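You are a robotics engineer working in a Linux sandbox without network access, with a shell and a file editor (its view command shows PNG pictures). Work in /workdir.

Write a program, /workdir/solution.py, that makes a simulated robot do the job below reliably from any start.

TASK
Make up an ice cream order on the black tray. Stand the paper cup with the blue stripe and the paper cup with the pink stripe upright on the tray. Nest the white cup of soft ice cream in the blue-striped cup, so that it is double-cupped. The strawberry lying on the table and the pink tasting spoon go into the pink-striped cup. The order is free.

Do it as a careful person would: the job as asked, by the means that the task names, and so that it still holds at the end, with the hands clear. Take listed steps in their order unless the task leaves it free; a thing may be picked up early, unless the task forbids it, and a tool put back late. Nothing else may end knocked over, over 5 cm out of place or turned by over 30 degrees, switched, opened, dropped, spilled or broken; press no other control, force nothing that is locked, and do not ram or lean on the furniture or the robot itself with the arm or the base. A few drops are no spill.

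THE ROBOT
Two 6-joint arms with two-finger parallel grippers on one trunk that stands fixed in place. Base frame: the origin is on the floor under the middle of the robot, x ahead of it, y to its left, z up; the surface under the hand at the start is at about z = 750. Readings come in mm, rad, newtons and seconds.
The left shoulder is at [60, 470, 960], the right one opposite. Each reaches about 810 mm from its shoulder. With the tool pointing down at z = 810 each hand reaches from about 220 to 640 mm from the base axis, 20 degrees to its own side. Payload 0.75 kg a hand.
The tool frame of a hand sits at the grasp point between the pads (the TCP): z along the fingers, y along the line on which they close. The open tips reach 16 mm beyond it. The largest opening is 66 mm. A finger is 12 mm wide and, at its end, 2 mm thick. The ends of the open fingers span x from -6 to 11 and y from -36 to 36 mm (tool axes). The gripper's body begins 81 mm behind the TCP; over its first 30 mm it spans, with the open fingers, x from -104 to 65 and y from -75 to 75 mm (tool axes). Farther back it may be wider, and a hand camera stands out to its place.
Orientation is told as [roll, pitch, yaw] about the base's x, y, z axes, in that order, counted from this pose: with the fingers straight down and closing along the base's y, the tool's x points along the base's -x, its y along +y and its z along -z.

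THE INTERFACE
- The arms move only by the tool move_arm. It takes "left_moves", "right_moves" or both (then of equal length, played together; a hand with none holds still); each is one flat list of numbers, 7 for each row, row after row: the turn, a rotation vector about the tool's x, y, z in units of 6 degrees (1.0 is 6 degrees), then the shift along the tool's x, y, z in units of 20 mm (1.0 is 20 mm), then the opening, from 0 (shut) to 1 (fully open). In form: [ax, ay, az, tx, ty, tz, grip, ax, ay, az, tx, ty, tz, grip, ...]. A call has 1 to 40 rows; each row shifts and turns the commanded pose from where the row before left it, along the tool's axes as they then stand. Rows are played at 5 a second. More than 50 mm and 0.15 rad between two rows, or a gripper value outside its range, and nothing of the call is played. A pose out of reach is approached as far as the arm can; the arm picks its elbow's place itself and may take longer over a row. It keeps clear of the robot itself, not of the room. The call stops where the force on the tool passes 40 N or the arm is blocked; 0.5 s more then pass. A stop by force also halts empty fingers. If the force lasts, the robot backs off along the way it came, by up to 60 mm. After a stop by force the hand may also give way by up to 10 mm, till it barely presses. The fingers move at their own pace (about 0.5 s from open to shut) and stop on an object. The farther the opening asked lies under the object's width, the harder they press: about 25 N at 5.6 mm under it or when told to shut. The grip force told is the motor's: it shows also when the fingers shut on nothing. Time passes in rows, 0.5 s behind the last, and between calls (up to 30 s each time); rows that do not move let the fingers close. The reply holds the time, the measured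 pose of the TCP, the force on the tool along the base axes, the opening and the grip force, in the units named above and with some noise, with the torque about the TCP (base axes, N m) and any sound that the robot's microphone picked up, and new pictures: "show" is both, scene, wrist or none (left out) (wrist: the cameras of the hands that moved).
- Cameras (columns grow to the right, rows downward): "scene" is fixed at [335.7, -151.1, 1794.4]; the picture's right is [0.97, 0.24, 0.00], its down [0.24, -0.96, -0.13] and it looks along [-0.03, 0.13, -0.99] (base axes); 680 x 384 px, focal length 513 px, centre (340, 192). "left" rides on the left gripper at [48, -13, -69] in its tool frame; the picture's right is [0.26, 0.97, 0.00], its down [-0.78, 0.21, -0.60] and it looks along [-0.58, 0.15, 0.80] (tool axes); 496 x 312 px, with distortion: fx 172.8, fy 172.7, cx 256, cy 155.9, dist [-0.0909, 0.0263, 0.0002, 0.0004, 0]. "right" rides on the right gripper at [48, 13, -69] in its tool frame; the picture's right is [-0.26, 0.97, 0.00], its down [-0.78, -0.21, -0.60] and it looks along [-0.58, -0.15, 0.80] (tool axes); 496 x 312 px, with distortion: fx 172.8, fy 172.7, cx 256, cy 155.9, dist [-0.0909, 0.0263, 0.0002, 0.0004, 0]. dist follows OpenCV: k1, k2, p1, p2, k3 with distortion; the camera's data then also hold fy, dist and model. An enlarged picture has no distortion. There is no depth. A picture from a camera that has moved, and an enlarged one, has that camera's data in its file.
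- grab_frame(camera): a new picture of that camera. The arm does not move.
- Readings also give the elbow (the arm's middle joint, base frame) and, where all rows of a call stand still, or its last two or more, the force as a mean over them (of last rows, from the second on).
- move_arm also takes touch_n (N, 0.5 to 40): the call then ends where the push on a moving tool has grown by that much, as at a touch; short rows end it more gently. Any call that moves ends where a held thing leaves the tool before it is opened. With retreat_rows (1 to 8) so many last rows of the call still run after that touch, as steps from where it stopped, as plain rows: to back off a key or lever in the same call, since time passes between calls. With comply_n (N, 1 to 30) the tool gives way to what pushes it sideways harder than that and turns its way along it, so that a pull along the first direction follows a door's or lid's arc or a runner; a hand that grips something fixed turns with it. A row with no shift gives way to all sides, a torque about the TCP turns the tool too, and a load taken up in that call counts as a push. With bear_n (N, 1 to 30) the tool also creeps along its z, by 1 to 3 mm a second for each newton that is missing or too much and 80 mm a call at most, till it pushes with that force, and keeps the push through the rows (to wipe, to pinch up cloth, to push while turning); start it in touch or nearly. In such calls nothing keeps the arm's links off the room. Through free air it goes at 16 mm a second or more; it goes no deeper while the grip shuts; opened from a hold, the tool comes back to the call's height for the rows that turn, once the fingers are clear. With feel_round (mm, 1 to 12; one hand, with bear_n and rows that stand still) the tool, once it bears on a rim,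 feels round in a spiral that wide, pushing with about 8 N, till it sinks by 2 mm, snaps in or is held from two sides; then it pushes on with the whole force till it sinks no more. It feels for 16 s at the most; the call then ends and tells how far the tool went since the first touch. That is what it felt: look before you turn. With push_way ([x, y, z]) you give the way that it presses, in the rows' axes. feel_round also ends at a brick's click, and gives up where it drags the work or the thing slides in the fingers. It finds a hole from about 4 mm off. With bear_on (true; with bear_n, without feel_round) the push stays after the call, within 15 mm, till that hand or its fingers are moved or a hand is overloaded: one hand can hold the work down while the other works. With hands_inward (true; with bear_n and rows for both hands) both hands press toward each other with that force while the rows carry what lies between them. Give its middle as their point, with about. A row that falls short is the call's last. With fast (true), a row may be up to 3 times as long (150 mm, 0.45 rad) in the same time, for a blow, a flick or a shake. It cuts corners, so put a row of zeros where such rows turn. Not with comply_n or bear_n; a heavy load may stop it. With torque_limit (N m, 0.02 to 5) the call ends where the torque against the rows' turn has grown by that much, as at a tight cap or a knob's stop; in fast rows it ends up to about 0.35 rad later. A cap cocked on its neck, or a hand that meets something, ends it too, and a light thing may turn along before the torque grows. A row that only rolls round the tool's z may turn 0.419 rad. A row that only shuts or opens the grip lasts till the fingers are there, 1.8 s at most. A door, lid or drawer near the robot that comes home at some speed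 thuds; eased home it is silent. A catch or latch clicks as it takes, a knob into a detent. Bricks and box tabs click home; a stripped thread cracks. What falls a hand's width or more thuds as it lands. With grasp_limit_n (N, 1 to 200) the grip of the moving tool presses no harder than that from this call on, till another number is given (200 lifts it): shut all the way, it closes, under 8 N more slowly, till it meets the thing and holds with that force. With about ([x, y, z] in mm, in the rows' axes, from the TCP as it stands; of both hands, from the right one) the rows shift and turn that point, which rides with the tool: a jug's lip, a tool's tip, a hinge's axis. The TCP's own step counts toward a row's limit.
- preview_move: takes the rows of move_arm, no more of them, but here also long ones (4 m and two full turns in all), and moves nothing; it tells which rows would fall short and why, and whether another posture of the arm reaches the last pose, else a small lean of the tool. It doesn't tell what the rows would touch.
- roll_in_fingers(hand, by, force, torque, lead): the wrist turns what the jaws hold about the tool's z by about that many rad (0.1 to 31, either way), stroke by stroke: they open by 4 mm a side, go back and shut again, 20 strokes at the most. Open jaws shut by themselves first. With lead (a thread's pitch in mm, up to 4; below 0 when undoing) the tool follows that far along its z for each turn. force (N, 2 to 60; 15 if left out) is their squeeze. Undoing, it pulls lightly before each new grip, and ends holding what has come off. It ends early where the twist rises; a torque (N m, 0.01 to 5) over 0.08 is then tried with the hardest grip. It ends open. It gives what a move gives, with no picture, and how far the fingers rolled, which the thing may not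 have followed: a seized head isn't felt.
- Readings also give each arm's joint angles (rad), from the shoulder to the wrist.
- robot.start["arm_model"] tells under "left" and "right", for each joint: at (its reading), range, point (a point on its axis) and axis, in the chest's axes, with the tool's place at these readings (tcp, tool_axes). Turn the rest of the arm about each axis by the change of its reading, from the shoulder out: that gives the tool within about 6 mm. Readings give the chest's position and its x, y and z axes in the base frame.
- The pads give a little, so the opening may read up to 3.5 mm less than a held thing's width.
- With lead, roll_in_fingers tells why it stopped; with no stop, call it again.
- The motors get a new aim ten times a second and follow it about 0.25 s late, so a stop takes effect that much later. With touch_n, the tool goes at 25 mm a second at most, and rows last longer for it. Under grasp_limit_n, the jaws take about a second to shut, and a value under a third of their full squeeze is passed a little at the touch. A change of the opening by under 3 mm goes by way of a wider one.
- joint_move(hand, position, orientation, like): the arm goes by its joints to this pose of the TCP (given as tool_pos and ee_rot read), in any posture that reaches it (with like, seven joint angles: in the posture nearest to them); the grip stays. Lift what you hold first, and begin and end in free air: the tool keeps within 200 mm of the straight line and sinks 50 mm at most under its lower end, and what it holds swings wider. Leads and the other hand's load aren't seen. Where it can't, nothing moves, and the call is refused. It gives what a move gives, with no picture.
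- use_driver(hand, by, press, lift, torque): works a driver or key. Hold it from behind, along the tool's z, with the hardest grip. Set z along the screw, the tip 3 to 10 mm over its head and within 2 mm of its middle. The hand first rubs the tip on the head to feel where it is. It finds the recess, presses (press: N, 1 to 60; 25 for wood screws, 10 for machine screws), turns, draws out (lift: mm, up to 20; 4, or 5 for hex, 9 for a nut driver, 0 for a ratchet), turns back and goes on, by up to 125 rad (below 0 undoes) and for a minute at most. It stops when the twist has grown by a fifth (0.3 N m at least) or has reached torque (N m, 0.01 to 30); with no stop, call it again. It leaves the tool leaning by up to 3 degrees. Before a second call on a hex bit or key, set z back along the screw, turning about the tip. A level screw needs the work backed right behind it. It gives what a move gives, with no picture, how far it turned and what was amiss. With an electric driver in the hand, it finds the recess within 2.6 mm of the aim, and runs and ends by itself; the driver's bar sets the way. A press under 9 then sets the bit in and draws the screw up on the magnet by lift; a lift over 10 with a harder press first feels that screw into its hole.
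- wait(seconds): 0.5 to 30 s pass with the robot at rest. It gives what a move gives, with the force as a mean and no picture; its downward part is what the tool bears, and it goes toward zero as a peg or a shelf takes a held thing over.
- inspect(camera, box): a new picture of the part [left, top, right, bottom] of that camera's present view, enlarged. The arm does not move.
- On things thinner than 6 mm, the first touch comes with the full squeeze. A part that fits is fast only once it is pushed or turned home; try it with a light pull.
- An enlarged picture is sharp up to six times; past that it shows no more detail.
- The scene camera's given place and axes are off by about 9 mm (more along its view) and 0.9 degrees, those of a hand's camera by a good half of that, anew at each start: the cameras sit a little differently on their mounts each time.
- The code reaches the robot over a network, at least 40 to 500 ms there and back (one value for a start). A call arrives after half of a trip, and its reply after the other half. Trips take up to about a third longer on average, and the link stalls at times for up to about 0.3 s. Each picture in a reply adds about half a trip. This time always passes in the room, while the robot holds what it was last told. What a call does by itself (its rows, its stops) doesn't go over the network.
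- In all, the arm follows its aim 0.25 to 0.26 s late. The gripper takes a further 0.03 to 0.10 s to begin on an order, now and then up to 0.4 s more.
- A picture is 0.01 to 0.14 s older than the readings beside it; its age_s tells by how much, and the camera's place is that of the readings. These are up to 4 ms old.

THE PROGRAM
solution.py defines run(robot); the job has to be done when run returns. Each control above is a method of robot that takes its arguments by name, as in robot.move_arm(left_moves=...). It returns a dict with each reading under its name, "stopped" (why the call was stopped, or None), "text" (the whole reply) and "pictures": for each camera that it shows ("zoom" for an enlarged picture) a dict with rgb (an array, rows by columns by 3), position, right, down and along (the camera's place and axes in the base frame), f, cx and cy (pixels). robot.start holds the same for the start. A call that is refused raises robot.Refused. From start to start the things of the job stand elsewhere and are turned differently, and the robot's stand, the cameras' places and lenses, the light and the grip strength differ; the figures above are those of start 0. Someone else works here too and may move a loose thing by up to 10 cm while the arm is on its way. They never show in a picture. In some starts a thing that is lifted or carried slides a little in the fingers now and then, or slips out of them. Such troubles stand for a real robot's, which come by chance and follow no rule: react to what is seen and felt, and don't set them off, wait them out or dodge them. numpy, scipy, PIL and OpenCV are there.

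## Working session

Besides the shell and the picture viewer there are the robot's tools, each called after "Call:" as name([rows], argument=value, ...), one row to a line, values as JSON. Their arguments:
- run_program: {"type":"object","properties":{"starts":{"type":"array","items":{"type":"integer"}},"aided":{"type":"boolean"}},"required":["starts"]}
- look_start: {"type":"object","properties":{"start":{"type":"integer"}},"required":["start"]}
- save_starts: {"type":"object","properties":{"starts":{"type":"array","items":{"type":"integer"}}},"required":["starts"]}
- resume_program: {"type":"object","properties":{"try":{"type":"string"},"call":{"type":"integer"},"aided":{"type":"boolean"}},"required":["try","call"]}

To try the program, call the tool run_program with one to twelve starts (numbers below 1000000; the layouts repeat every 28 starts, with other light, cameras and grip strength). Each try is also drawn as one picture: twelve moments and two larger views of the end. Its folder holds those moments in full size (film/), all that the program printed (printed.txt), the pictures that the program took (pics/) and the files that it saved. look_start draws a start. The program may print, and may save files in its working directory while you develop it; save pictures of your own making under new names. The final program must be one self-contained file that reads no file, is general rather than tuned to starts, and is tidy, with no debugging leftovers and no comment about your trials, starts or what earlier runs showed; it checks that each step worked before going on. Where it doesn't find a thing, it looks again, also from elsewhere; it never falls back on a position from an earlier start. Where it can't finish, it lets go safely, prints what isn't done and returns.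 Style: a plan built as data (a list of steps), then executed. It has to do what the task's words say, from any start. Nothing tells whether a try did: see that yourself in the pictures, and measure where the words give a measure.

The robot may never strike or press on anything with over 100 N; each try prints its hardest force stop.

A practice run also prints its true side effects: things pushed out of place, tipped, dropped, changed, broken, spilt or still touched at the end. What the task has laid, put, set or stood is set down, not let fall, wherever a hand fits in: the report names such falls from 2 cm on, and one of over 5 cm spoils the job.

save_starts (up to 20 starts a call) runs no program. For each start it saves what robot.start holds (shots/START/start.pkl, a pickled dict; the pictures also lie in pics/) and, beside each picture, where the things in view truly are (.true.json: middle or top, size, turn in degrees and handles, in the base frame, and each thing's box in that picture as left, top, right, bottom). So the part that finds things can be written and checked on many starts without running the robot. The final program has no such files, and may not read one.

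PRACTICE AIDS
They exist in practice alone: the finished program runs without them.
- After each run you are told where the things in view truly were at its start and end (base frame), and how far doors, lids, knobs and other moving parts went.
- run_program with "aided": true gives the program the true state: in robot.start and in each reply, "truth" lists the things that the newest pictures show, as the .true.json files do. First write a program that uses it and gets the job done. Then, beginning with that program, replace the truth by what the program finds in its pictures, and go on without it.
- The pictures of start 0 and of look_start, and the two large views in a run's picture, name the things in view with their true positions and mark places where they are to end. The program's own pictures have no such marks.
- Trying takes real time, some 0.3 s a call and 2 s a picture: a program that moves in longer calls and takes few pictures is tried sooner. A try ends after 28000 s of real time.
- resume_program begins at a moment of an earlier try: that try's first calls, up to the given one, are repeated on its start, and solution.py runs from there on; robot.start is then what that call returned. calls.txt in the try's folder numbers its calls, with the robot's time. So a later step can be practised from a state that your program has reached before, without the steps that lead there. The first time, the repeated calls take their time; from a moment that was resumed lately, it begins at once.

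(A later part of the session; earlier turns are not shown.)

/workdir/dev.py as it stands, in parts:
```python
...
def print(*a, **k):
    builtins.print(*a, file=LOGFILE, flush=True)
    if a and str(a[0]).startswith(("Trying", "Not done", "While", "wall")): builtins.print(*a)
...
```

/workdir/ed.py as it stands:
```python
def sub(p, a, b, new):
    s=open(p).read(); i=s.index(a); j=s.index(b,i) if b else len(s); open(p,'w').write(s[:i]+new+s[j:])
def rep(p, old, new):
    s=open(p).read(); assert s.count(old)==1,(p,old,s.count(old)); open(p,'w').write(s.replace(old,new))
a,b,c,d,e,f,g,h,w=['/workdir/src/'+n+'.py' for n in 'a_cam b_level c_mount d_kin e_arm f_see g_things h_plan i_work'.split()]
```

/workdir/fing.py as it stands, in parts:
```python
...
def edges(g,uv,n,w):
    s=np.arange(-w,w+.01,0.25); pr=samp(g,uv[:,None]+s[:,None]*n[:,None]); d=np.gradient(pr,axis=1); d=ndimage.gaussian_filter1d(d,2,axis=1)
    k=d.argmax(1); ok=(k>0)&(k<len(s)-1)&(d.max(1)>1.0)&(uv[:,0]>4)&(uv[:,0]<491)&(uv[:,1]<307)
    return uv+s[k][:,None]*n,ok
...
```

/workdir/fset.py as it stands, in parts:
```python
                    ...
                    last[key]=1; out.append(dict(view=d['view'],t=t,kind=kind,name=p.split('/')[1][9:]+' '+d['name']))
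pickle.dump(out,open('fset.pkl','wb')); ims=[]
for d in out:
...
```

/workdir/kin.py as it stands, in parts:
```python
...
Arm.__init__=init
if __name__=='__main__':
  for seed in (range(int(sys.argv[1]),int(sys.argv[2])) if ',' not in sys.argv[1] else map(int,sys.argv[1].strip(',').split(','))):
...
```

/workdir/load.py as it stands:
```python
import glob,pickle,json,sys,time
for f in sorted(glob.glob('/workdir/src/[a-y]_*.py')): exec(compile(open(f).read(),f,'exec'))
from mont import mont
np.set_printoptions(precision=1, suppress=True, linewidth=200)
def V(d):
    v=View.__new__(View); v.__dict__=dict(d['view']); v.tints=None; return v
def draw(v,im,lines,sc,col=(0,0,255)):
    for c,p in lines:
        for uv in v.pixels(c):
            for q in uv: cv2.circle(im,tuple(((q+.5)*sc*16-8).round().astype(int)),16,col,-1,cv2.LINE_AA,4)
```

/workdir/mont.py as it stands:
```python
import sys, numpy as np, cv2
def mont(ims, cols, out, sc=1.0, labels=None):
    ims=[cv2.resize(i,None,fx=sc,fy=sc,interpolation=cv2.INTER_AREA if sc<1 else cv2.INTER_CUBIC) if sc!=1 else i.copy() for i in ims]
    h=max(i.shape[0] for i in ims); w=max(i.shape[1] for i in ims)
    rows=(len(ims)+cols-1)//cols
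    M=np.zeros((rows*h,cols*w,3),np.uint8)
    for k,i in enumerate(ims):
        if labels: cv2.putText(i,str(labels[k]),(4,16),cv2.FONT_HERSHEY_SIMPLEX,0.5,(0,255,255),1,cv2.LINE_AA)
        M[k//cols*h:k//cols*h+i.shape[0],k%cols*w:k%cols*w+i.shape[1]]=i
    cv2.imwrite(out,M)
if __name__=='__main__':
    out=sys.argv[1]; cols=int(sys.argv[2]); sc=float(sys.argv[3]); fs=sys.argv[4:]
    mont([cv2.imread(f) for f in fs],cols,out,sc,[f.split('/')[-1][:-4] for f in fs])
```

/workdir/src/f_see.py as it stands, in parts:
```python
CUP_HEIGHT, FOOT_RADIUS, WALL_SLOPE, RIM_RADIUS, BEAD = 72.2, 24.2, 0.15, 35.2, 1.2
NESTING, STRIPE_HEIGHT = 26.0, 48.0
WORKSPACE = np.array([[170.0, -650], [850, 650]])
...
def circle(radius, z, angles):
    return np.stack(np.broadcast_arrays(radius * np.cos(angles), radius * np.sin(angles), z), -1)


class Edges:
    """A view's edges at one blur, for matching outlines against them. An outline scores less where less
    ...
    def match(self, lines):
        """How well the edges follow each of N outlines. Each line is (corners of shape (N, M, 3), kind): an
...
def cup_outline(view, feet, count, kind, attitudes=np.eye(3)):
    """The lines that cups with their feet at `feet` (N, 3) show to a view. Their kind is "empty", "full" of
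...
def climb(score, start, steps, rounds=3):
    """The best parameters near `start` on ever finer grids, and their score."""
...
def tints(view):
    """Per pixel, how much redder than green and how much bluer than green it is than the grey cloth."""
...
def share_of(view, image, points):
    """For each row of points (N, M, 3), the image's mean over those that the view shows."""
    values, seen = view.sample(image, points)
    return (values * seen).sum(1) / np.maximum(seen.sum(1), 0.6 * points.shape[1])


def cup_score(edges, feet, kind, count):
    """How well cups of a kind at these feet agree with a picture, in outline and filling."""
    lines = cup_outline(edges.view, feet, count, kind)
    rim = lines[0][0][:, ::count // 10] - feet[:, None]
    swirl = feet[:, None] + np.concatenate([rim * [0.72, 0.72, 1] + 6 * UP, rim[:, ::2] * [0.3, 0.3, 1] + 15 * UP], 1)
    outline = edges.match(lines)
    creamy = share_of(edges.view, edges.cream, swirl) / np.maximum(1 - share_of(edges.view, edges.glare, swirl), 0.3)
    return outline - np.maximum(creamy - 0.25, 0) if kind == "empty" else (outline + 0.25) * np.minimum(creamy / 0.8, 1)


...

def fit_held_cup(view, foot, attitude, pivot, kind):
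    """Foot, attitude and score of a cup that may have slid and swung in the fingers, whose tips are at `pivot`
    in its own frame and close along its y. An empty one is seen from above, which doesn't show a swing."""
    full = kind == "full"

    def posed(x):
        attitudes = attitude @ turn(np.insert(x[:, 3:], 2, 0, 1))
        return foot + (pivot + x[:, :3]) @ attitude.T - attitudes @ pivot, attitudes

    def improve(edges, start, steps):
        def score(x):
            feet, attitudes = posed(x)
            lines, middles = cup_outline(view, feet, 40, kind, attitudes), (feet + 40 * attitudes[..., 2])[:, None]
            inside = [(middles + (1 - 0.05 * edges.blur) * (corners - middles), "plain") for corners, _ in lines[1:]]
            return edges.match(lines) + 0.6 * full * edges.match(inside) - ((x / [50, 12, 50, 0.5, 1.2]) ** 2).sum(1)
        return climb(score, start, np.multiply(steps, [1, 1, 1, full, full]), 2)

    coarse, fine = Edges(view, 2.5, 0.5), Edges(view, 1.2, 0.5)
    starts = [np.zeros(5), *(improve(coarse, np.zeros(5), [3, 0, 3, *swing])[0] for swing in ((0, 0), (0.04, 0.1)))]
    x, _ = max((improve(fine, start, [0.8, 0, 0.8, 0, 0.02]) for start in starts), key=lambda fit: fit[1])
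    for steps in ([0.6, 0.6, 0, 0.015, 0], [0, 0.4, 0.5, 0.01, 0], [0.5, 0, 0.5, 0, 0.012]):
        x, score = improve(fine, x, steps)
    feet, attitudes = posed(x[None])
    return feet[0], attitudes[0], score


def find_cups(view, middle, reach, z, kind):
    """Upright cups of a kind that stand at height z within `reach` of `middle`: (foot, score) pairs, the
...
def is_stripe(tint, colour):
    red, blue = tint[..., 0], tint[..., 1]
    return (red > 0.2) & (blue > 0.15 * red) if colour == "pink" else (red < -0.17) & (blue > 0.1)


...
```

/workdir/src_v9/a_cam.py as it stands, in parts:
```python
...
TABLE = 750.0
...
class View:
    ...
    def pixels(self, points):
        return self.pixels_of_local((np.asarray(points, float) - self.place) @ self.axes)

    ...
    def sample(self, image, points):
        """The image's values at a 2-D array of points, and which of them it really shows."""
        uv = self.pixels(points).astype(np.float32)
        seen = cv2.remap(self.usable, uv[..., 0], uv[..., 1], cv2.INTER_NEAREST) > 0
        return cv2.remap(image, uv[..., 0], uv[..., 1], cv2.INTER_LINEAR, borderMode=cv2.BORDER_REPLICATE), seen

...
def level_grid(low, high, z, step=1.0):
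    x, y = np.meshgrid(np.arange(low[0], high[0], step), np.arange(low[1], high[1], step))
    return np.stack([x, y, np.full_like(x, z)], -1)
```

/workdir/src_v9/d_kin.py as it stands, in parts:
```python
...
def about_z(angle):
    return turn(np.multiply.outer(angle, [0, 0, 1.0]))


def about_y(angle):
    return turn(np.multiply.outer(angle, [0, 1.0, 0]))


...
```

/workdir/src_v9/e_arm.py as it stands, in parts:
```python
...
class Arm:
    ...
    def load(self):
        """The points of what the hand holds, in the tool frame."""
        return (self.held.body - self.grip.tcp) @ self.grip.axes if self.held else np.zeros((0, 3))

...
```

Call:
run_program(starts=[600001,600030,600059,600088,600117,600146,600175,600204,600233,600262,600291,600320])

```text
start 600001: the program ran to its end; ended at 308 s after 178 calls; force stops 0; side effects: none; picture: runs/062_start600001/film.png
truly, at the start (base frame, mm): blue striped paper cup middle [267.0, -94.0, 786.0], turned 31.0 degrees; serving tray middle [596.0, -36.0, 758.0], turned -99.0 degrees; small white ice cream cup middle [381.0, -78.0, 804.0], turned -139.0 degrees; pink striped paper cup middle [378.0, 265.0, 786.0], turned -86.0 degrees; strawberry middle [577.0, 183.0, 765.0], turned 175.0 degrees; tasting spoon middle [279.0, 30.0, 752.0], turned 29.0 degrees; marker pen middle [500.0, -270.0, 759.0], turned -85.0 degrees
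truly, at the end (base frame, mm): blue striped paper cup middle [634.0, -57.0, 790.0], turned -43.0 degrees; serving tray middle [597.0, -36.0, 758.0], turned -99.0 degrees; small white ice cream cup middle [634.0, -57.0, 834.0], turned -123.0 degrees; pink striped paper cup middle [528.0, 4.0, 790.0], turned 33.0 degrees; strawberry middle [524.0, 1.0, 773.0], turned -26.0 degrees; tasting spoon middle [543.0, 21.0, 809.0], turned -72.0 degrees; sundae bowl middle [290.0, -620.0, 773.0], turned -90.0 degrees; paper cup middle [505.0, 590.0, 786.0], turned -40.0 degrees; kitchen scale tare button middle [464.0, -695.0, 769.0], slid to -0.0 (shut 0.0, open 2.0); sundae bowl middle [290.0, -755.0, 773.0], turned -90.0 degrees; paper cup middle [510.0, 690.0, 786.0], turned -90.0 degrees; kitchen scale middle [550.0, -640.0, 759.0], turned -90.0 degrees; green striped paper cup middle [615.0, 590.0, 786.0], turned 160.0 degrees; marker pen middle [500.0, -270.0, 759.0], turned -85.0 degrees; data lead plug middle [606.0, -502.0, 753.0], turned -140.0 degrees; tasting spoon middle [621.0, 453.0, 752.0], turned -89.0 degrees
truly, parts that move: dial turns from 0 (shut) to 355 (open) degrees: 0 at the start, 0 to 0 on the way, 0 at the end; kitchen scale tare button slides from 0 (shut) to 2 (open) mm: -0 at the start, -0 to -0 on the way, -0 at the end

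start 600030: the program ran to its end; ended at 435 s after 222 calls; force stops 0; side effects: none; picture: runs/062_start600030/film.png
truly, at the start (base frame, mm): blue striped paper cup middle [262.0, -158.0, 786.0], turned 128.0 degrees; serving tray middle [542.0, -90.0, 758.0], turned 111.0 degrees; small white ice cream cup middle [269.0, -284.0, 804.0], turned -53.0 degrees; pink striped paper cup middle [456.0, 175.0, 786.0], turned -103.0 degrees; strawberry middle [596.0, 146.0, 765.0], turned 152.0 degrees; tasting spoon middle [302.0, -45.0, 752.0], turned -19.0 degrees; marker pen middle [450.0, -320.0, 759.0], turned -85.0 degrees
truly, at the end (base frame, mm): blue striped paper cup middle [459.0, -97.0, 790.0], turned -1.0 degrees; serving tray middle [542.0, -90.0, 758.0], turned 111.0 degrees; small white ice cream cup middle [459.0, -97.0, 834.0], turned 32.0 degrees; pink striped paper cup middle [584.0, -105.0, 790.0], turned -141.0 degrees; strawberry middle [583.0, -110.0, 773.0], turned 135.0 degrees; tasting spoon middle [605.0, -95.0, 809.0], turned 157.0 degrees; paper cup middle [455.0, 540.0, 786.0], turned -40.0 degrees; sundae bowl middle [240.0, -670.0, 773.0], turned -90.0 degrees; paper cup middle [460.0, 640.0, 786.0], turned -90.0 degrees; marker pen middle [450.0, -320.0, 759.0], turned -85.0 degrees; green striped paper cup middle [565.0, 540.0, 786.0], turned 160.0 degrees; kitchen scale tare button middle [414.0, -745.0, 769.0], slid to -0.0 (shut 0.0, open 2.0); data lead plug middle [528.0, -365.0, 753.0], turned -165.0 degrees; data lead plug middle [556.0, -552.0, 753.0], turned -140.0 degrees; kitchen scale middle [500.0, -690.0, 759.0], turned -90.0 degrees; paper cup middle [570.0, 640.0, 786.0], turned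 110.0 degrees
truly, parts that move: kitchen scale tare button slides from 0 (shut) to 2 (open) mm: -0 at the start, -0 to -0 on the way, -0 at the end

start 600059: the program ran to its end; ended at 307 s after 190 calls; force stops 0; side effects: none; picture: runs/062_start600059/film.png
truly, at the start (base frame, mm): blue striped paper cup middle [271.0, -243.0, 786.0], turned -57.0 degrees; serving tray middle [516.0, -155.0, 758.0], turned -180.0 degrees; small white ice cream cup middle [328.0, -355.0, 804.0], turned 173.0 degrees; pink striped paper cup middle [441.0, 95.0, 786.0], turned -112.0 degrees; strawberry middle [653.0, -137.0, 765.0], turned -127.0 degrees; tasting spoon middle [294.0, -45.0, 752.0], turned 71.0 degrees; marker pen middle [500.0, -470.0, 759.0], turned -85.0 degrees; data lead plug middle [578.0, -515.0, 753.0], turned -165.0 degrees; tasting spoon middle [621.0, 253.0, 752.0], turned -89.0 degrees; tasting spoon middle [657.0, 245.0, 752.0], turned -85.0 degrees
truly, at the end (base frame, mm): blue striped paper cup middle [517.0, -216.0, 790.0], turned 69.0 degrees; serving tray middle [516.0, -154.0, 758.0], turned -180.0 degrees; small white ice cream cup middle [517.0, -216.0, 831.0], turned 126.0 degrees; pink striped paper cup middle [516.0, -91.0, 790.0], turned -98.0 degrees; strawberry middle [520.0, -91.0, 773.0], turned -115.0 degrees; tasting spoon middle [520.0, -68.0, 810.0], turned -133.0 degrees; paper cup middle [510.0, 490.0, 786.0], turned -90.0 degrees; marker pen middle [500.0, -470.0, 759.0], turned -85.0 degrees; paper cup middle [505.0, 390.0, 786.0], turned -40.0 degrees; data lead plug middle [578.0, -515.0, 753.0], turned -165.0 degrees; paper cup middle [620.0, 490.0, 786.0], turned 110.0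 degrees; green striped paper cup middle [615.0, 390.0, 786.0], turned 160.0 degrees; sundae bowl middle [290.0, -820.0, 773.0], turned -90.0 degrees

start 600088: the program ran to its end; ended at 314 s after 183 calls; force stops 0; side effects: none; picture: runs/062_start600088/film.png
truly, at the start (base frame, mm): blue striped paper cup middle [240.0, -22.0, 786.0], turned 58.0 degrees; serving tray middle [588.0, -58.0, 758.0], turned -61.0 degrees; small white ice cream cup middle [290.0, -248.0, 804.0], turned -37.0 degrees; pink striped paper cup middle [378.0, 73.0, 786.0], turned -1.0 degrees; strawberry middle [579.0, 207.0, 765.0], turned -76.0 degrees; tasting spoon middle [259.0, 127.0, 752.0], turned -55.0 degrees; marker pen middle [500.0, -270.0, 759.0], turned -85.0 degrees; data lead plug middle [578.0, -315.0, 753.0], turned -165.0 degrees
truly, at the end (base frame, mm): blue striped paper cup middle [510.0, -69.0, 790.0], turned -62.0 degrees; serving tray middle [588.0, -58.0, 758.0], turned -61.0 degrees; small white ice cream cup middle [510.0, -69.0, 834.0], turned 35.0 degrees; pink striped paper cup middle [632.0, -64.0, 790.0], turned -54.0 degrees; strawberry middle [633.0, -72.0, 772.0], turned 171.0 degrees; tasting spoon middle [620.0, -67.0, 803.0], turned 57.0 degrees; sundae bowl middle [290.0, -620.0, 773.0], turned -90.0 degrees; paper cup middle [505.0, 590.0, 786.0], turned -40.0 degrees; paper cup middle [510.0, 690.0, 786.0], turned -90.0 degrees; kitchen scale tare button middle [464.0, -695.0, 769.0], slid to -0.0 (shut 0.0, open 2.0); sundae bowl middle [290.0, -755.0, 773.0], turned -90.0 degrees; kitchen scale middle [550.0, -640.0, 759.0], turned -90.0 degrees; marker pen middle [500.0, -270.0, 759.0], turned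 -85.0 degrees; green striped paper cup middle [615.0, 590.0, 786.0], turned 160.0 degrees; data lead plug middle [606.0, -502.0, 753.0], turned -140.0 degrees; tasting spoon middle [621.0, 453.0, 752.0], turned -89.0 degrees
truly, parts that move: kitchen scale tare button slides from 0 (shut) to 2 (open) mm: -0 at the start, -0 to -0 on the way, -0 at the end; dial turns from 0 (shut) to 355 (open) degrees: 0 at the start, 0 to 0 on the way, 0 at the end

start 600117: the program ran to its end; ended at 382 s after 209 calls; force stops 0; side effects: none; picture: runs/062_start600117/film.png
truly, at the start (base frame, mm): blue striped paper cup middle [267.0, -168.0, 786.0], turned -24.0 degrees; serving tray middle [473.0, 42.0, 758.0], turned -1.0 degrees; small white ice cream cup middle [304.0, -275.0, 804.0], turned 123.0 degrees; pink striped paper cup middle [328.0, 184.0, 786.0], turned -155.0 degrees; strawberry middle [582.0, 252.0, 765.0], turned 56.0 degrees; tasting spoon middle [349.0, -69.0, 752.0], turned 92.0 degrees; marker pen middle [500.0, -270.0, 759.0], turned -85.0 degrees
truly, at the end (base frame, mm): blue striped paper cup middle [478.0, -23.0, 790.0], turned 180.0 degrees; serving tray middle [473.0, 42.0, 758.0], turned -1.0 degrees; small white ice cream cup middle [478.0, -23.0, 833.0], turned -142.0 degrees; pink striped paper cup middle [476.0, 113.0, 790.0], turned -174.0 degrees; strawberry middle [471.0, 115.0, 773.0], turned 45.0 degrees; tasting spoon middle [491.0, 127.0, 812.0], turned -64.0 degrees; sundae bowl middle [290.0, -620.0, 773.0], turned -90.0 degrees; paper cup middle [505.0, 590.0, 786.0], turned -40.0 degrees; sundae bowl middle [290.0, -755.0, 773.0], turned -90.0 degrees; kitchen scale tare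 button middle [464.0, -695.0, 769.0], slid to -0.0 (shut 0.0, open 2.0); paper cup middle [510.0, 690.0, 786.0], turned -90.0 degrees; kitchen scale middle [550.0, -640.0, 759.0], turned -90.0 degrees; marker pen middle [500.0, -270.0, 759.0], turned -85.0 degrees; green striped paper cup middle [615.0, 590.0, 786.0], turned 160.0 degrees; data lead plug middle [606.0, -502.0, 753.0], turned -140.0 degrees; tasting spoon middle [621.0, 453.0, 752.0], turned -89.0 degrees
truly, parts that move: kitchen scale tare button slides from 0 (shut) to 2 (open) mm: -0 at the start, -0 to -0 on the way, -0 at the end; dial turns from 0 (shut) to 355 (open) degrees: 0 at the start, 0 to 0 on the way, 0 at the end
Trying again: the spoon didn't end up where it should.

start 600146: the program ran to its end; ended at 339 s after 204 calls; force stops 0; side effects: none; picture: runs/062_start600146/film.png
truly, at the start (base frame, mm): blue striped paper cup middle [418.0, 136.0, 786.0], turned -98.0 degrees; serving tray middle [613.0, 86.0, 758.0], turned -96.0 degrees; small white ice cream cup middle [419.0, -88.0, 804.0], turned 8.0 degrees; pink striped paper cup middle [402.0, 335.0, 786.0], turned 43.0 degrees; strawberry middle [685.0, 242.0, 765.0], turned 110.0 degrees; tasting spoon middle [271.0, 47.0, 752.0], turned 92.0 degrees; marker pen middle [500.0, -170.0, 759.0], turned -85.0 degrees; data lead plug middle [578.0, -215.0, 753.0], turned -165.0 degrees; tasting spoon middle [621.0, 553.0, 752.0], turned -89.0 degrees; tasting spoon middle [657.0, 545.0, 752.0], turned -85.0 degrees
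truly, at the end (base frame, mm): blue striped paper cup middle [539.0, 93.0, 790.0], turned -28.0 degrees; serving tray middle [613.0, 86.0, 758.0], turned -96.0 degrees; small white ice cream cup middle [539.0, 93.0, 833.0], turned 35.0 degrees; pink striped paper cup middle [653.0, 110.0, 790.0], turned 152.0 degrees; strawberry middle [649.0, 110.0, 779.0], turned 117.0 degrees; tasting spoon middle [677.0, 104.0, 810.0], turned 166.0 degrees; sundae bowl middle [290.0, -520.0, 773.0], turned -90.0 degrees; sundae bowl middle [290.0, -655.0, 773.0], turned -90.0 degrees; kitchen scale tare button middle [464.0, -595.0, 769.0], slid to -0.0 (shut 0.0, open 2.0); dial middle [480.0, -720.0, 798.0], turned to 0.0 degrees (shut 0.0, open 355.0); kitchen scale middle [550.0, -540.0, 759.0], turned -90.0 degrees; paper cup middle [505.0, 690.0, 786.0], turned -40.0 degrees; kitchen timer middle [480.0, -720.0, 767.0], turned -90.0 degrees; measuring jug middle [320.0, -860.0, 822.0], turned -70.0 degrees; data lead plug middle [606.0, -402.0, 753.0], turned -140.0 degrees; lid middle [620.0, -720.0, 829.0], turned -90.0 degrees
truly, parts that move: kitchen scale tare button slides from 0 (shut) to 2 (open) mm: -0 at the start, -0 to -0 on the way, -0 at the end; dial turns from 0 (shut) to 355 (open) degrees: 0 at the start, 0 to 0 on the way, 0 at the end

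start 600175: the program ran to its end; ended at 341 s after 196 calls; force stops 0; side effects: none; picture: runs/062_start600175/film.png
truly, at the start (base frame, mm): blue striped paper cup middle [326.0, 74.0, 786.0], turned -160.0 degrees; serving tray middle [650.0, 130.0, 758.0], turned 172.0 degrees; small white ice cream cup middle [352.0, -144.0, 804.0], turned 15.0 degrees; pink striped paper cup middle [478.0, 300.0, 786.0], turned 35.0 degrees; strawberry middle [617.0, 401.0, 765.0], turned 122.0 degrees; tasting spoon middle [261.0, 256.0, 752.0], turned 82.0 degrees; marker pen middle [550.0, -120.0, 759.0], turned -85.0 degrees
truly, at the end (base frame, mm): blue striped paper cup middle [637.0, 197.0, 790.0], turned -74.0 degrees; serving tray middle [650.0, 130.0, 758.0], turned 172.0 degrees; small white ice cream cup middle [637.0, 197.0, 831.0], turned 58.0 degrees; pink striped paper cup middle [611.0, 61.0, 790.0], turned 130.0 degrees; strawberry middle [601.0, 59.0, 776.0], turned -17.0 degrees; tasting spoon middle [634.0, 65.0, 809.0], turned -152.0 degrees; sundae bowl middle [340.0, -470.0, 773.0], turned -90.0 degrees; sundae bowl middle [340.0, -605.0, 773.0], turned -90.0 degrees; kitchen scale tare button middle [514.0, -545.0, 769.0], slid to -0.0 (shut 0.0, open 2.0); dial middle [530.0, -670.0, 798.0], turned to 0.0 degrees (shut 0.0, open 355.0); measuring jug middle [370.0, -810.0, 822.0], turned -70.0 degrees; kitchen timer middle [530.0, -670.0, 767.0], turned -90.0 degrees; kitchen scale middle [600.0, -490.0, 759.0], turned -90.0 degrees; paper cup middle [555.0, 740.0, 786.0], turned -40.0 degrees
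truly, parts that move: dial turns from 0 (shut) to 355 (open) degrees: 0 at the start, 0 to 0 on the way, 0 at the end; kitchen scale tare button slides from 0 (shut) to 2 (open) mm: -0 at the start, -0 to -0 on the way, -0 at the end
Trying again: the white cup didn't end up where it should.

start 600204: the program ran to its end; ended at 353 s after 179 calls; force stops 0; side effects: none; picture: runs/062_start600204/film.png
truly, at the start (base frame, mm): blue striped paper cup middle [223.0, -211.0, 786.0], turned -67.0 degrees; serving tray middle [440.0, -80.0, 758.0], turned 0.0 degrees; small white ice cream cup middle [234.0, -329.0, 804.0], turned 9.0 degrees; pink striped paper cup middle [367.0, 259.0, 786.0], turned 38.0 degrees; strawberry middle [504.0, 203.0, 765.0], turned -131.0 degrees; tasting spoon middle [207.0, 0.0, 752.0], turned 108.0 degrees; marker pen middle [450.0, -320.0, 759.0], turned -85.0 degrees; data lead plug middle [528.0, -365.0, 753.0], turned -165.0 degrees
truly, at the end (base frame, mm): blue striped paper cup middle [440.0, -152.0, 790.0], turned -121.0 degrees; serving tray middle [440.0, -80.0, 758.0], turned 0.0 degrees; small white ice cream cup middle [440.0, -152.0, 832.0], turned -40.0 degrees; pink striped paper cup middle [415.0, -8.0, 790.0], turned 142.0 degrees; strawberry middle [413.0, -5.0, 773.0], turned -9.0 degrees; tasting spoon middle [436.0, -21.0, 810.0], turned -162.0 degrees; paper cup middle [455.0, 540.0, 786.0], turned -40.0 degrees; paper cup middle [460.0, 640.0, 786.0], turned -90.0 degrees; sundae bowl middle [240.0, -670.0, 773.0], turned -90.0 degrees; marker pen middle [450.0, -320.0, 759.0], turned -85.0 degrees; green striped paper cup middle [565.0, 540.0, 786.0], turned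 160.0 degrees; data lead plug middle [528.0, -365.0, 753.0], turned -165.0 degrees; data lead plug middle [556.0, -552.0, 753.0], turned -140.0 degrees; kitchen scale tare button middle [414.0, -745.0, 769.0], slid to -0.0 (shut 0.0, open 2.0); paper cup middle [570.0, 640.0, 786.0], turned 110.0 degrees; kitchen scale middle [500.0, -690.0, 759.0], turned -90.0 degrees
truly, parts that move: kitchen scale tare button slides from 0 (shut) to 2 (open) mm: -0 at the start, -0 to -0 on the way, -0 at the end

start 600233: the program ran to its end; ended at 315 s after 188 calls; force stops 0; side effects: none; picture: runs/062_start600233/film.png
truly, at the start (base frame, mm): blue striped paper cup middle [283.0, -72.0, 786.0], turned -22.0 degrees; serving tray middle [557.0, -33.0, 758.0], turned -6.0 degrees; small white ice cream cup middle [338.0, -249.0, 804.0], turned 135.0 degrees; pink striped paper cup middle [471.0, 292.0, 786.0], turned 167.0 degrees; strawberry middle [588.0, 160.0, 765.0], turned 66.0 degrees; tasting spoon middle [342.0, 215.0, 752.0], turned -76.0 degrees; marker pen middle [500.0, -270.0, 759.0], turned -85.0 degrees
truly, at the end (base frame, mm): blue striped paper cup middle [547.0, -102.0, 790.0], turned -130.0 degrees; serving tray middle [557.0, -33.0, 758.0], turned -6.0 degrees; small white ice cream cup middle [547.0, -102.0, 834.0], turned -155.0 degrees; pink striped paper cup middle [540.0, 46.0, 790.0], turned 59.0 degrees; strawberry middle [535.0, 47.0, 771.0], turned -72.0 degrees; tasting spoon middle [562.0, 44.0, 809.0], turned 150.0 degrees; sundae bowl middle [290.0, -620.0, 773.0], turned -90.0 degrees; paper cup middle [505.0, 590.0, 786.0], turned -40.0 degrees; sundae bowl middle [290.0, -755.0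, 773.0], turned -90.0 degrees; kitchen scale tare button middle [464.0, -695.0, 769.0], slid to -0.0 (shut 0.0, open 2.0); paper cup middle [510.0, 690.0, 786.0], turned -90.0 degrees; kitchen scale middle [550.0, -640.0, 759.0], turned -90.0 degrees; green striped paper cup middle [615.0, 590.0, 786.0], turned 160.0 degrees; marker pen middle [500.0, -270.0, 759.0], turned -85.0 degrees; data lead plug middle [606.0, -502.0, 753.0], turned -140.0 degrees; dial middle [480.0, -820.0, 798.0], turned to 0.0 degrees (shut 0.0, open 355.0)
truly, parts that move: kitchen scale tare button slides from 0 (shut) to 2 (open) mm: -0 at the start, -0 to -0 on the way, -0 at the end; dial turns from 0 (shut) to 355 (open) degrees: 0 at the start, 0 to 0 on the way, 0 at the end

start 600262: the program ran to its end; ended at 383 s after 193 calls; force stops 0; side effects: none; picture: runs/062_start600262/film.png
truly, at the start (base frame, mm): blue striped paper cup middle [337.0, -53.0, 786.0], turned -100.0 degrees; serving tray middle [611.0, -50.0, 758.0], turned 0.0 degrees; small white ice cream cup middle [299.0, -246.0, 804.0], turned 62.0 degrees; pink striped paper cup middle [428.0, 241.0, 786.0], turned 75.0 degrees; strawberry middle [659.0, 173.0, 765.0], turned -32.0 degrees; tasting spoon middle [287.0, 114.0, 752.0], turned -102.0 degrees; marker pen middle [500.0, -270.0, 759.0], turned -85.0 degrees; tasting spoon middle [621.0, 453.0, 752.0], turned -89.0 degrees; tasting spoon middle [657.0, 445.0, 752.0], turned -85.0 degrees; data lead plug middle [578.0, -315.0, 753.0], turned -165.0 degrees; paper cup middle [505.0, 590.0, 786.0], turned -40.0 degrees
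truly, at the end (base frame, mm): blue striped paper cup middle [591.0, -104.0, 790.0], turned -170.0 degrees; serving tray middle [611.0, -50.0, 758.0], turned 0.0 degrees; small white ice cream cup middle [591.0, -104.0, 832.0], turned -11.0 degrees; pink striped paper cup middle [585.0, 27.0, 790.0], turned 178.0 degrees; strawberry middle [590.0, 26.0, 776.0], turned -155.0 degrees; tasting spoon middle [581.0, 14.0, 804.0], turned 123.0 degrees; sundae bowl middle [290.0, -620.0, 773.0], turned -90.0 degrees; paper cup middle [505.0, 590.0, 786.0], turned -40.0 degrees; sundae bowl middle [290.0, -755.0, 773.0], turned -90.0 degrees; paper cup middle [510.0, 690.0, 786.0], turned -90.0 degrees; kitchen scale middle [550.0, -640.0, 759.0], turned -90.0 degrees; marker pen middle [500.0, -270.0, 759.0], turned -85.0 degrees; green striped paper cup middle [615.0, 590.0, 786.0], turned 160.0 degrees; data lead plug middle [606.0, -502.0, 753.0], turned -140.0 degrees; tasting spoon middle [621.0, 453.0, 752.0], turned -89.0 degrees
truly, parts that move: kitchen scale tare button slides from 0 (shut) to 2 (open) mm: -0 at the start, -0 to -0 on the way, -0 at the end; dial turns from 0 (shut) to 355 (open) degrees: 0 at the start, 0 to 0 on the way, 0 at the end

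start 600291: the program ran to its end; ended at 323 s after 195 calls; force stops 0; side effects: none; picture: runs/062_start600291/film.png
truly, at the start (base frame, mm): blue striped paper cup middle [257.0, -31.0, 786.0], turned 42.0 degrees; serving tray middle [544.0, -24.0, 758.0], turned 79.0 degrees; small white ice cream cup middle [267.0, -207.0, 804.0], turned -58.0 degrees; pink striped paper cup middle [414.0, 248.0, 786.0], turned 146.0 degrees; strawberry middle [541.0, 115.0, 765.0], turned 17.0 degrees; tasting spoon middle [309.0, 185.0, 752.0], turned -71.0 degrees; marker pen middle [500.0, -270.0, 759.0], turned -85.0 degrees; data lead plug middle [578.0, -315.0, 753.0], turned -165.0 degrees
truly, at the end (base frame, mm): blue striped paper cup middle [579.0, -54.0, 790.0], turned -58.0 degrees; serving tray middle [544.0, -24.0, 758.0], turned 79.0 degrees; small white ice cream cup middle [579.0, -54.0, 831.0], turned -129.0 degrees; pink striped paper cup middle [473.0, 23.0, 790.0], turned -95.0 degrees; strawberry middle [478.0, 18.0, 779.0], turned -159.0 degrees; tasting spoon middle [470.0, 6.0, 806.0], turned 136.0 degrees; sundae bowl middle [290.0, -620.0, 773.0], turned -90.0 degrees; paper cup middle [505.0, 590.0, 786.0], turned -40.0 degrees; kitchen scale tare button middle [464.0, -695.0, 769.0], slid to -0.0 (shut 0.0, open 2.0); sundae bowl middle [290.0, -755.0, 773.0], turned -90.0 degrees; paper cup middle [510.0, 690.0, 786.0], turned -90.0 degrees; kitchen scale middle [550.0, -640.0, 759.0], turned -90.0 degrees; green striped paper cup middle [615.0, 590.0, 786.0], turned 160.0 degrees; data lead plug middle [606.0, -502.0, 753.0], turned -140.0 degrees; marker pen middle [500.0, -270.0, 759.0], turned -85.0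 degrees; tasting spoon middle [621.0, 453.0, 752.0], turned -89.0 degrees
truly, parts that move: kitchen scale tare button slides from 0 (shut) to 2 (open) mm: -0 at the start, -0 to -0 on the way, -0 at the end; dial turns from 0 (shut) to 355 (open) degrees: 0 at the start, 0 to 0 on the way, 0 at the end

start 600320: the program ran to its end; ended at 334 s after 178 calls; force stops 0; side effects: none; picture: runs/062_start600320/film.png
truly, at the start (base frame, mm): blue striped paper cup middle [314.0, -99.0, 786.0], turned -132.0 degrees; serving tray middle [547.0, -141.0, 758.0], turned 96.0 degrees; small white ice cream cup middle [282.0, -239.0, 804.0], turned 174.0 degrees; pink striped paper cup middle [261.0, 171.0, 786.0], turned -129.0 degrees; strawberry middle [480.0, 166.0, 765.0], turned -82.0 degrees; tasting spoon middle [321.0, 49.0, 752.0], turned 100.0 degrees; tasting spoon middle [571.0, 403.0, 752.0], turned -89.0 degrees; marker pen middle [450.0, -320.0, 759.0], turned -85.0 degrees; tasting spoon middle [607.0, 395.0, 752.0], turned -85.0 degrees; paper cup middle [455.0, 540.0, 786.0], turned -40.0 degrees
truly, at the end (base frame, mm): blue striped paper cup middle [465.0, -119.0, 790.0], turned -160.0 degrees; serving tray middle [547.0, -141.0, 758.0], turned 96.0 degrees; small white ice cream cup middle [465.0, -119.0, 833.0], turned -120.0 degrees; pink striped paper cup middle [580.0, -164.0, 790.0], turned 171.0 degrees; strawberry middle [586.0, -163.0, 773.0], turned 140.0 degrees; tasting spoon middle [582.0, -148.0, 809.0], turned -170.0 degrees; paper cup middle [455.0, 540.0, 786.0], turned -40.0 degrees; sundae bowl middle [240.0, -670.0, 773.0], turned -90.0 degrees; paper cup middle [460.0, 640.0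, 786.0], turned -90.0 degrees; marker pen middle [450.0, -320.0, 759.0], turned -85.0 degrees; green striped paper cup middle [565.0, 540.0, 786.0], turned 160.0 degrees; kitchen scale tare button middle [414.0, -745.0, 769.0], slid to -0.0 (shut 0.0, open 2.0); data lead plug middle [556.0, -552.0, 753.0], turned -140.0 degrees; kitchen scale middle [500.0, -690.0, 759.0], turned -90.0 degrees; data lead plug middle [528.0, -365.0, 753.0], turned -165.0 degrees; paper cup middle [570.0, 640.0, 786.0], turned 110.0 degrees
truly, parts that move: kitchen scale tare button slides from 0 (shut) to 2 (open) mm: -0 at the start, -0 to -0 on the way, -0 at the end
```

```bash
cd /workdir; python3 - <<'P'
from ed import *
sub(f,'def cup_score(','def fit_held_cup(','''def cup_score(edges, feet, kind, count, attitudes=np.eye(3)):
    """How well cups of a kind at these feet agree with a picture, in outline and filling."""
    lines, along = cup_outline(edges.view, feet, count, kind, attitudes), attitudes[..., None, :, 2]
    mouth = feet[:, None] + (CUP_HEIGHT + NESTING * (kind == "double")) * along
    rim = lines[0][0][:, ::count // 10] - mouth
    swirl = mouth + np.concatenate([0.72 * rim + 6 * along, 0.3 * rim[:, ::2] + 15 * along], 1)
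    outline = edges.match(lines)
    creamy = share_of(edges.view, edges.cream, swirl) / np.maximum(1 - share_of(edges.view, edges.glare, swirl), 0.3)
    return outline - np.maximum(creamy - 0.25, 0) if kind == "empty" else (outline + 0.25) * np.minimum(creamy / 0.8, 1)


def fit_cup(edges, foot, kind, step, trust=0.0, attitude=np.eye(3)):
    """The foot near a guess at which a cup scores best, and the score. `trust` holds it to the guess."""
    near = np.linalg.norm(foot - edges.view.place) < 1.8 * edges.view.matrix[0, 0]
    return climb(lambda feet: cup_score(edges, feet, kind, 60, attitude) - (feet - foot) ** 2 @ [trust, trust, 0.002],
                 foot, [step, step, 0.8 * near])


''')
P
cat > fd.py <<'P'
from load import *
LYING=np.pi/2-0.145
def lying_at(x, floor, mark):
    attitudes = about_z(x[:, 2]) @ about_y(LYING)
    along = attitudes[..., 2]
    return np.column_stack([x[:, :2] - mark * along[:, :2], np.full(len(x), floor + 24.0)]), attitudes
def find_fallen(view, middle, reach, floor, colour, W=0.6, dbg=False):
    full = colour == 'cream'; kind, mark = ('full', 84.0) if full else ('empty', STRIPE_HEIGHT)
    grain = np.linalg.norm(np.append(middle, floor + 40) - view.place) / view.matrix[0, 0]
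    coarse, fine = Edges(view, np.clip(2.2 / grain, 0.9, 2.5)), Edges(view, 0.9)
    coloured = fine.cream if full else np.float32(is_stripe(tints(view), colour))
    grid = level_grid(np.maximum(middle - reach, WORKSPACE[0]), np.minimum(middle + reach, WORKSPACE[1]), floor + 45, 4.0)
    values, seen = view.sample(coloured, grid)
    amount = cv2.GaussianBlur(values * seen * (view.grain(grid) < 4.5).astype(np.float32), (0, 0), 3)
    peaks = np.argwhere((amount == ndimage.maximum_filter(amount, 11)) & (amount > 0.15))
    def scorer(edges, count):
        def score(x):
            feet, attitudes = lying_at(x, floor, mark)
            lines = cup_outline(view, feet, count, kind, attitudes)
            middles = (feet + 30 * attitudes[..., 2])[:, None]
            inside = [(middles + s * (corners - middles), "plain") for corners, _ in lines[1:] for s in (0.75,0.4)]
            facing = np.arctan2(*((view.place - feet)[:, None] @ attitudes)[:, 0, 1::-1].T)[:, None] + np.linspace(-1, 1, 9)
            marks = circle(31.5, STRIPE_HEIGHT, facing) if not full else np.concatenate([circle(22, 80.0, facing), circle(12, 92.0, facing)], 1)
            share = share_of(view, coloured, feet[:, None] + marks @ np.swapaxes(attitudes, 1, 2))
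            if dbg and len(x)==1: print('   parts', edges.match(lines), edges.match(inside), share)
            return (edges.match(lines) + W * edges.match(inside) + 0.25) * np.minimum(share / 0.7, 1)
        return score
    found = []
    for peak in sorted(map(tuple, peaks), key=lambda p: -amount[p])[:6]:
        tries = np.stack(np.meshgrid(*[np.arange(-16, 17, 4.0)] * 2, np.radians(np.arange(0,360,8))), -1).reshape(-1, 3) + [*grid[peak][:2], 0]
        s = scorer(coarse, 20)(tries)
        for k in np.argsort(-s)[:3]:
            found.append(climb(scorer(fine, 40), tries[k], [1.2, 1.2, 0.03], 2))
    found.sort(key=lambda c: -c[1])
    if dbg and found: scorer(fine,40)(found[0][0][None])
    return [(lying_at(x[None], floor, mark)[0][0], x[2], s) for x, s in found]
if __name__=='__main__':
    D=pickle.load(open('fset.pkl','rb')); ims=[];names=[]; print(D[0]['t'])
    for d in D:
        v=V(d); t=d['t']; c=np.array(t['centre']); col='cream' if 'white' in t['name'] else 'pink'; t0=time.time()
        r=find_fallen(v,*((np.array([520.,0]),620) if d['kind']=='scene' else (c[:2]+[20,-20],115)),TABLE,col); dt=time.time()-t0
        up=find_cups(v,c[:2],80,TABLE,'full' if col=='cream' else 'empty')
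        if r:
            foot,yaw,s=r[0]; att=about_z(yaw)@about_y(LYING); mid=foot+att[:,2]*(54 if col=='cream' else 35.5)
            print(d['name'],col,f'{s:.2f}',(mid-c).round(),f'yaw {np.degrees(yaw):.0f} upright {up[0][1] if up else 0:.2f} slant {np.degrees(np.arccos((v.place-c)[2]/np.linalg.norm(v.place-c))):.0f} dist {np.linalg.norm(v.place-c):.0f} {dt:.1f}s')
        else: print(d['name'],'none')
        sc=90/(60*v.matrix[0,0]/np.linalg.norm(c-v.place))*0.8
        im=cv2.resize(cv2.cvtColor(v.rgb,cv2.COLOR_RGB2BGR),None,fx=sc,fy=sc)
        if r: draw(v,im,cup_outline(v,foot[None],40,'full' if col=='cream' else 'empty',att[None]),sc)
        ims.append(cv2.getRectSubPix(im,(190,190),tuple(map(float,v.pixels(c)*sc)))); names.append(d['name']+(f' {s:.2f}' if r else ''))
    mont(ims,9,'t.png',1,names)
P
OMP_NUM_THREADS=1 python3 fd.py
```

```text
{'name': 'small white ice cream cup', 'centre': [360.0, -118.0, 781.0], 'size': [69.0, 69.0, 108.0], 'yaw': -12.0, 'tilt': 82, 'foot_top_z': [735.0, 828.0]}
300 8 c33 left cream 0.79 [  3. -13.   1.] yaw 118 upright 0.33 slant 49 dist 305 0.1s
300 12 c52 scene cream 0.70 [ 3. -4.  1.] yaw 119 upright 0.22 slant 9 dist 1057 0.5s
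300 17 c62 right cream 0.81 [-2.  7.  1.] yaw 123 upright 0.16 slant 46 dist 314 0.1s
300 21 c74 right cream 0.88 [ 4. -4.  1.] yaw 118 upright 0.26 slant 22 dist 272 0.1s
300 30 c104 left cream 0.77 [ 3. -7.  1.] yaw 118 upright 0.31 slant 44 dist 306 0.1s
300 53 c192 right cream 1.05 [ 3. -5.  1.] yaw 119 upright 0.14 slant 23 dist 215 0.1s
301 11 c49 scene cream 0.41 [-2. 69.  1.] yaw 273 upright 0.32 slant 20 dist 1084 0.5s
301 15 c57 right cream 0.18 [-7. 20.  1.] yaw 74 upright 0.19 slant 54 dist 427 0.1s
301 16 c59 right cream 0.48 [-5. 16.  1.] yaw 86 upright 0.15 slant 61 dist 384 0.1s
301 46 c158 right cream 0.63 [-7.  7.  1.] yaw 91 upright 0.00 slant 35 dist 199 0.1s
301 47 c160 right none
301 61 c199 right cream 0.58 [-2. 19.  1.] yaw 78 upright 0.17 slant 31 dist 182 0.1s
301 62 c201 right none
301 71 c222 right cream 0.60 [-4. 21.  1.] yaw 90 upright 0.00 slant 35 dist 191 0.1s
301 72 c224 right none
301 87 c258 right cream 0.57 [-8.  8.  1.] yaw 98 upright 0.12 slant 54 dist 424 0.1s
303 9 c36 left cream 0.51 [  3. -15.  -0.] yaw 103 upright 0.36 slant 60 dist 270 0.1s
303 12 c57 scene cream 0.73 [ 6. -5. -0.] yaw 111 upright 0.26 slant 11 dist 1037 0.4s
303 17 c67 right none
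303 19 c73 right cream 0.68 [ 5. -6. -0.] yaw 114 upright 0.00 slant 34 dist 318 0.1s
303 20 c76 left cream 0.67 [ 6. -7. -0.] yaw 112 upright 0.52 slant 47 dist 363 0.1s
303 52 c182 left cream 0.30 [-19.   1.  -0.] yaw 92 upright 0.18 slant 67 dist 285 0.1s
303 53 c184 left cream 0.39 [ 10. -13.  -0.] yaw 124 upright 0.23 slant 66 dist 294 0.1s
303 54 c186 left cream 0.29 [-21.  -0.  -0.] yaw 94 upright 0.21 slant 66 dist 349 0.1s
303 62 c205 right cream 0.66 [ 5. -6. -0.] yaw 115 upright 0.00 slant 34 dist 314 0.1s
305 10 c49 scene cream 0.82 [ 2. -0.  1.] yaw 118 upright 0.21 slant 11 dist 1031 0.5s
305 10 c49 scene pink 0.64 [3. 2. 0.] yaw 229 upright 0.28 slant 5 dist 1019 0.3s
305 13 c55 right cream 0.79 [4. 3. 1.] yaw 120 upright 0.40 slant 39 dist 326 0.1s
305 14 c58 left pink 0.74 [ 2. -4.  0.] yaw 229 upright 0.22 slant 41 dist 335 0.1s
305 17 c65 right cream 0.93 [1. 4. 1.] yaw 118 upright 0.39 slant 12 dist 272 0.1s
305 18 c68 left pink 0.57 [ 4. -3.  0.] yaw 228 upright 0.25 slant 26 dist 278 0.1s
305 24 c81 right cream 0.72 [3. 0. 1.] yaw 120 upright 0.44 slant 35 dist 322 0.1s
305 24 c81 right pink 0.77 [4. 6. 0.] yaw 229 upright 0.28 slant 36 dist 331 0.1s
305 30 c95 right cream 0.85 [3. 2. 1.] yaw 118 upright 0.42 slant 36 dist 330 0.1s
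306 12 c51 scene cream 0.74 [7. 4. 1.] yaw 110 upright 0.25 slant 14 dist 1023 0.5s
306 16 c59 right cream 0.70 [8. 4. 1.] yaw 114 upright 0.00 slant 44 dist 343 0.1s
306 19 c67 right cream 0.96 [8. 5. 1.] yaw 111 upright 0.25 slant 12 dist 256 0.1s
306 21 c73 right cream 0.75 [10.  1.  1.] yaw 113 upright 0.27 slant 40 dist 334 0.1s
306 37 c120 right cream 0.96 [8. 5. 1.] yaw 112 upright 0.27 slant 13 dist 258 0.1s
306 78 c259 right none
306 84 c277 right cream 0.76 [9. 7. 1.] yaw 111 upright 0.22 slant 41 dist 337 0.1s
311 59 c169 scene cream 0.52 [7. 8. 1.] yaw 123 upright 0.26 slant 23 dist 981 0.5s
311 63 c177 right cream 0.81 [6. 9. 1.] yaw 126 upright 0.23 slant 6 dist 249 0.1s
311 68 c191 right cream 0.86 [6. 7. 1.] yaw 124 upright 0.26 slant 37 dist 323 0.1s
```

View /workdir/t.png

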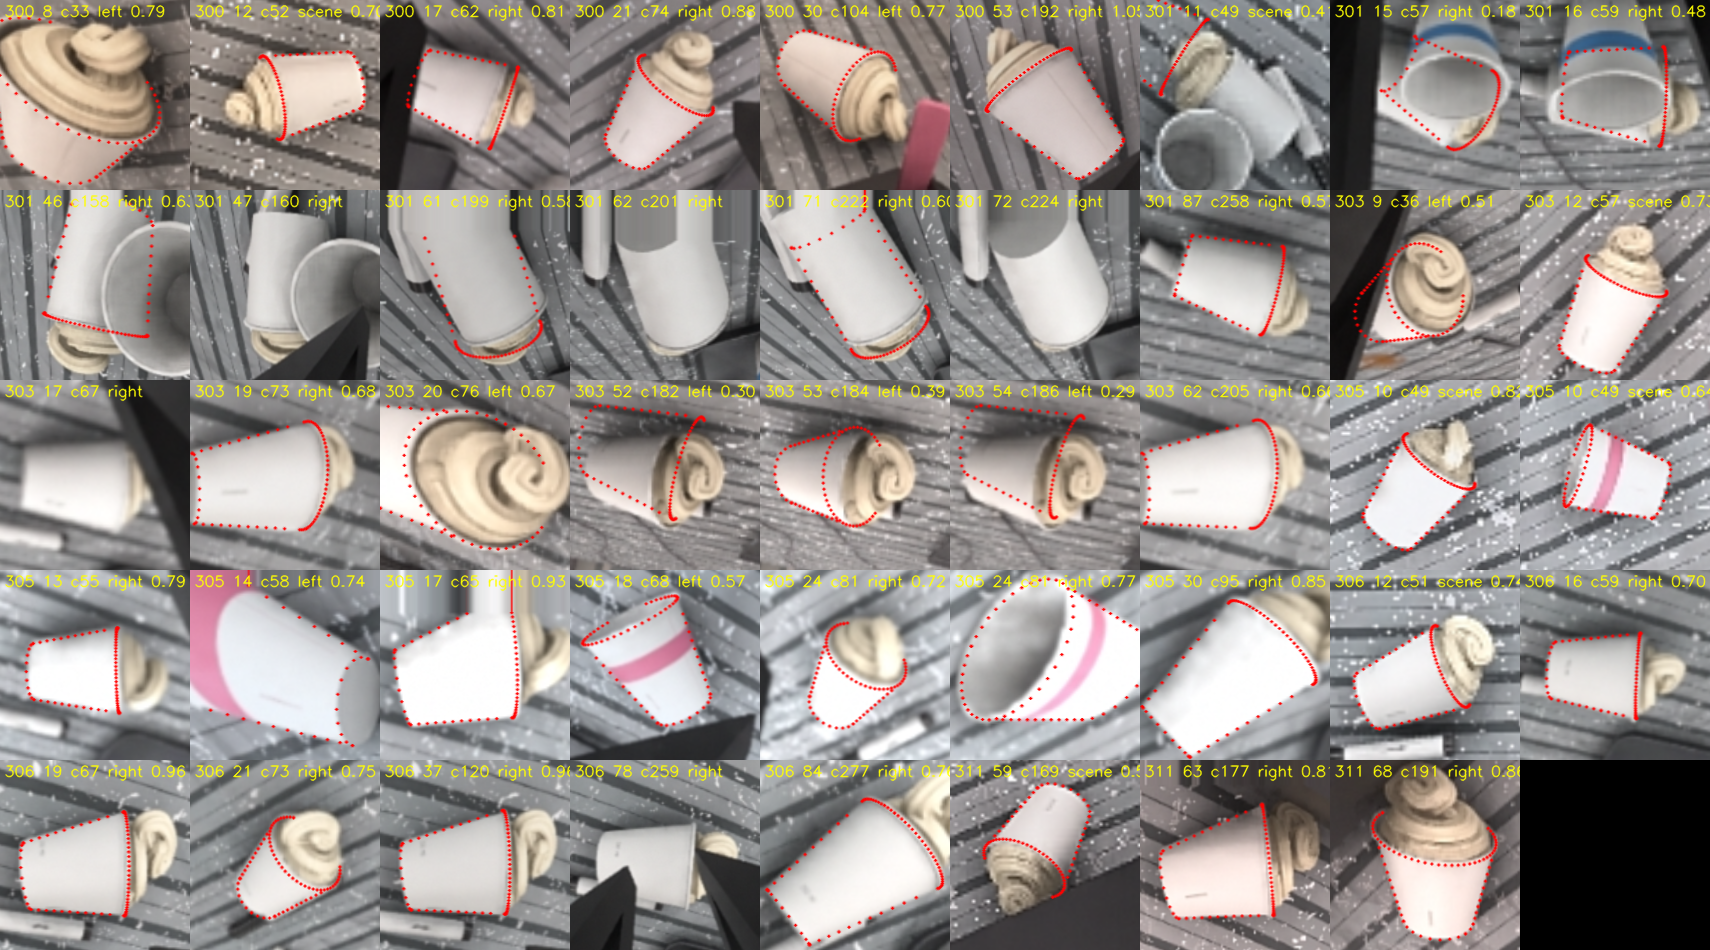

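```bash
cd /workdir; cat > fn.py <<'P'
from fd import *
out=[]
runs=sorted(glob.glob('runs/056_*/views.pkl')+glob.glob('runs/058_*/views.pkl')+glob.glob('runs/036_*/views.pkl')+glob.glob('runs/035_*/views.pkl'))
for p in runs[int(sys.argv[1])::2]:
    D=pickle.load(open(p,'rb')); ns=0
    for d in D:
        if 'snap' in d['name'] or 'zoom' in d['name'] or any('cup' in t['name'] and t['tilt']>20 for t in d['truth']): continue
        v=V(d); scene='scene' in d['name']
        if scene: ns+=1
        if scene and ns%3!=1: continue
        for col,nm in (('cream','white'),('pink','pink s'),('blue','blue s')):
            ts=[t for t in d['truth'] if nm in t['name'] and 'cup' in t['name']]
            if not scene and (not ts or d.get('held') or np.linalg.norm(v.place-ts[0]['centre'])>420): continue
            r=find_fallen(v,*((np.array([520.,0]),620) if scene else (np.array(ts[0]['centre'][:2]),115)),TABLE,col)
            if r: out.append((r[0][2],col,scene,p,d['name'],r[0][0],r[0][1],np.linalg.norm(v.place-r[0][0]),np.degrees(np.arccos((v.place-r[0][0])[2]/np.linalg.norm(v.place-r[0][0])))))
pickle.dump(out,open(f'fn{sys.argv[1]}.pkl','wb'))
P
(OMP_NUM_THREADS=1 python3 fn.py 0 & OMP_NUM_THREADS=1 python3 fn.py 1; wait); python3 - <<'P'
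import pickle,numpy as np
o=pickle.load(open('/workdir/fn0.pkl','rb'))+pickle.load(open('/workdir/fn1.pkl','rb'))
for col in ('cream','pink','blue'):
  for sc in (True,False):
    s=sorted([x for x in o if x[1]==col and x[2]==sc],key=lambda x:-x[0])
    print(col,'scene' if sc else 'hand',len(s),[(round(float(x[0]),2),int(x[8])) for x in s[:8]], 'steep',[round(float(x[0]),2) for x in s if x[8]<38][:5])
P
```

```text
cream scene 62 [(0.61, 15), (0.54, 2), (0.52, 6), (0.5, 26), (0.49, 14), (0.48, 34), (0.45, 18), (0.45, 4)] steep [0.61, 0.54, 0.52, 0.5, 0.49]
cream hand 137 [(0.68, 49), (0.67, 69), (0.62, 31), (0.6, 36), (0.6, 35), (0.59, 49), (0.58, 21), (0.58, 37)] steep [0.62, 0.6, 0.6, 0.58, 0.58]
pink scene 41 [(0.41, 5), (0.36, 10), (0.28, 21), (0.26, 5), (0.25, 4), (0.24, 4), (0.24, 11), (0.23, 24)] steep [0.41, 0.36, 0.28, 0.26, 0.25]
pink hand 233 [(0.45, 42), (0.43, 42), (0.43, 58), (0.42, 54), (0.42, 60), (0.41, 33), (0.4, 36), (0.39, 30)] steep [0.41, 0.4, 0.39, 0.38, 0.38]
blue scene 51 [(0.47, 34), (0.47, 20), (0.41, 33), (0.38, 32), (0.28, 28), (0.2, 19), (0.2, 19), (0.2, 32)] steep [0.47, 0.47, 0.41, 0.38, 0.28]
blue hand 112 [(0.31, 31), (0.3, 30), (0.3, 31), (0.29, 36), (0.28, 44), (0.27, 43), (0.26, 42), (0.24, 42)] steep [0.31, 0.3, 0.3, 0.29, 0.23]
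```

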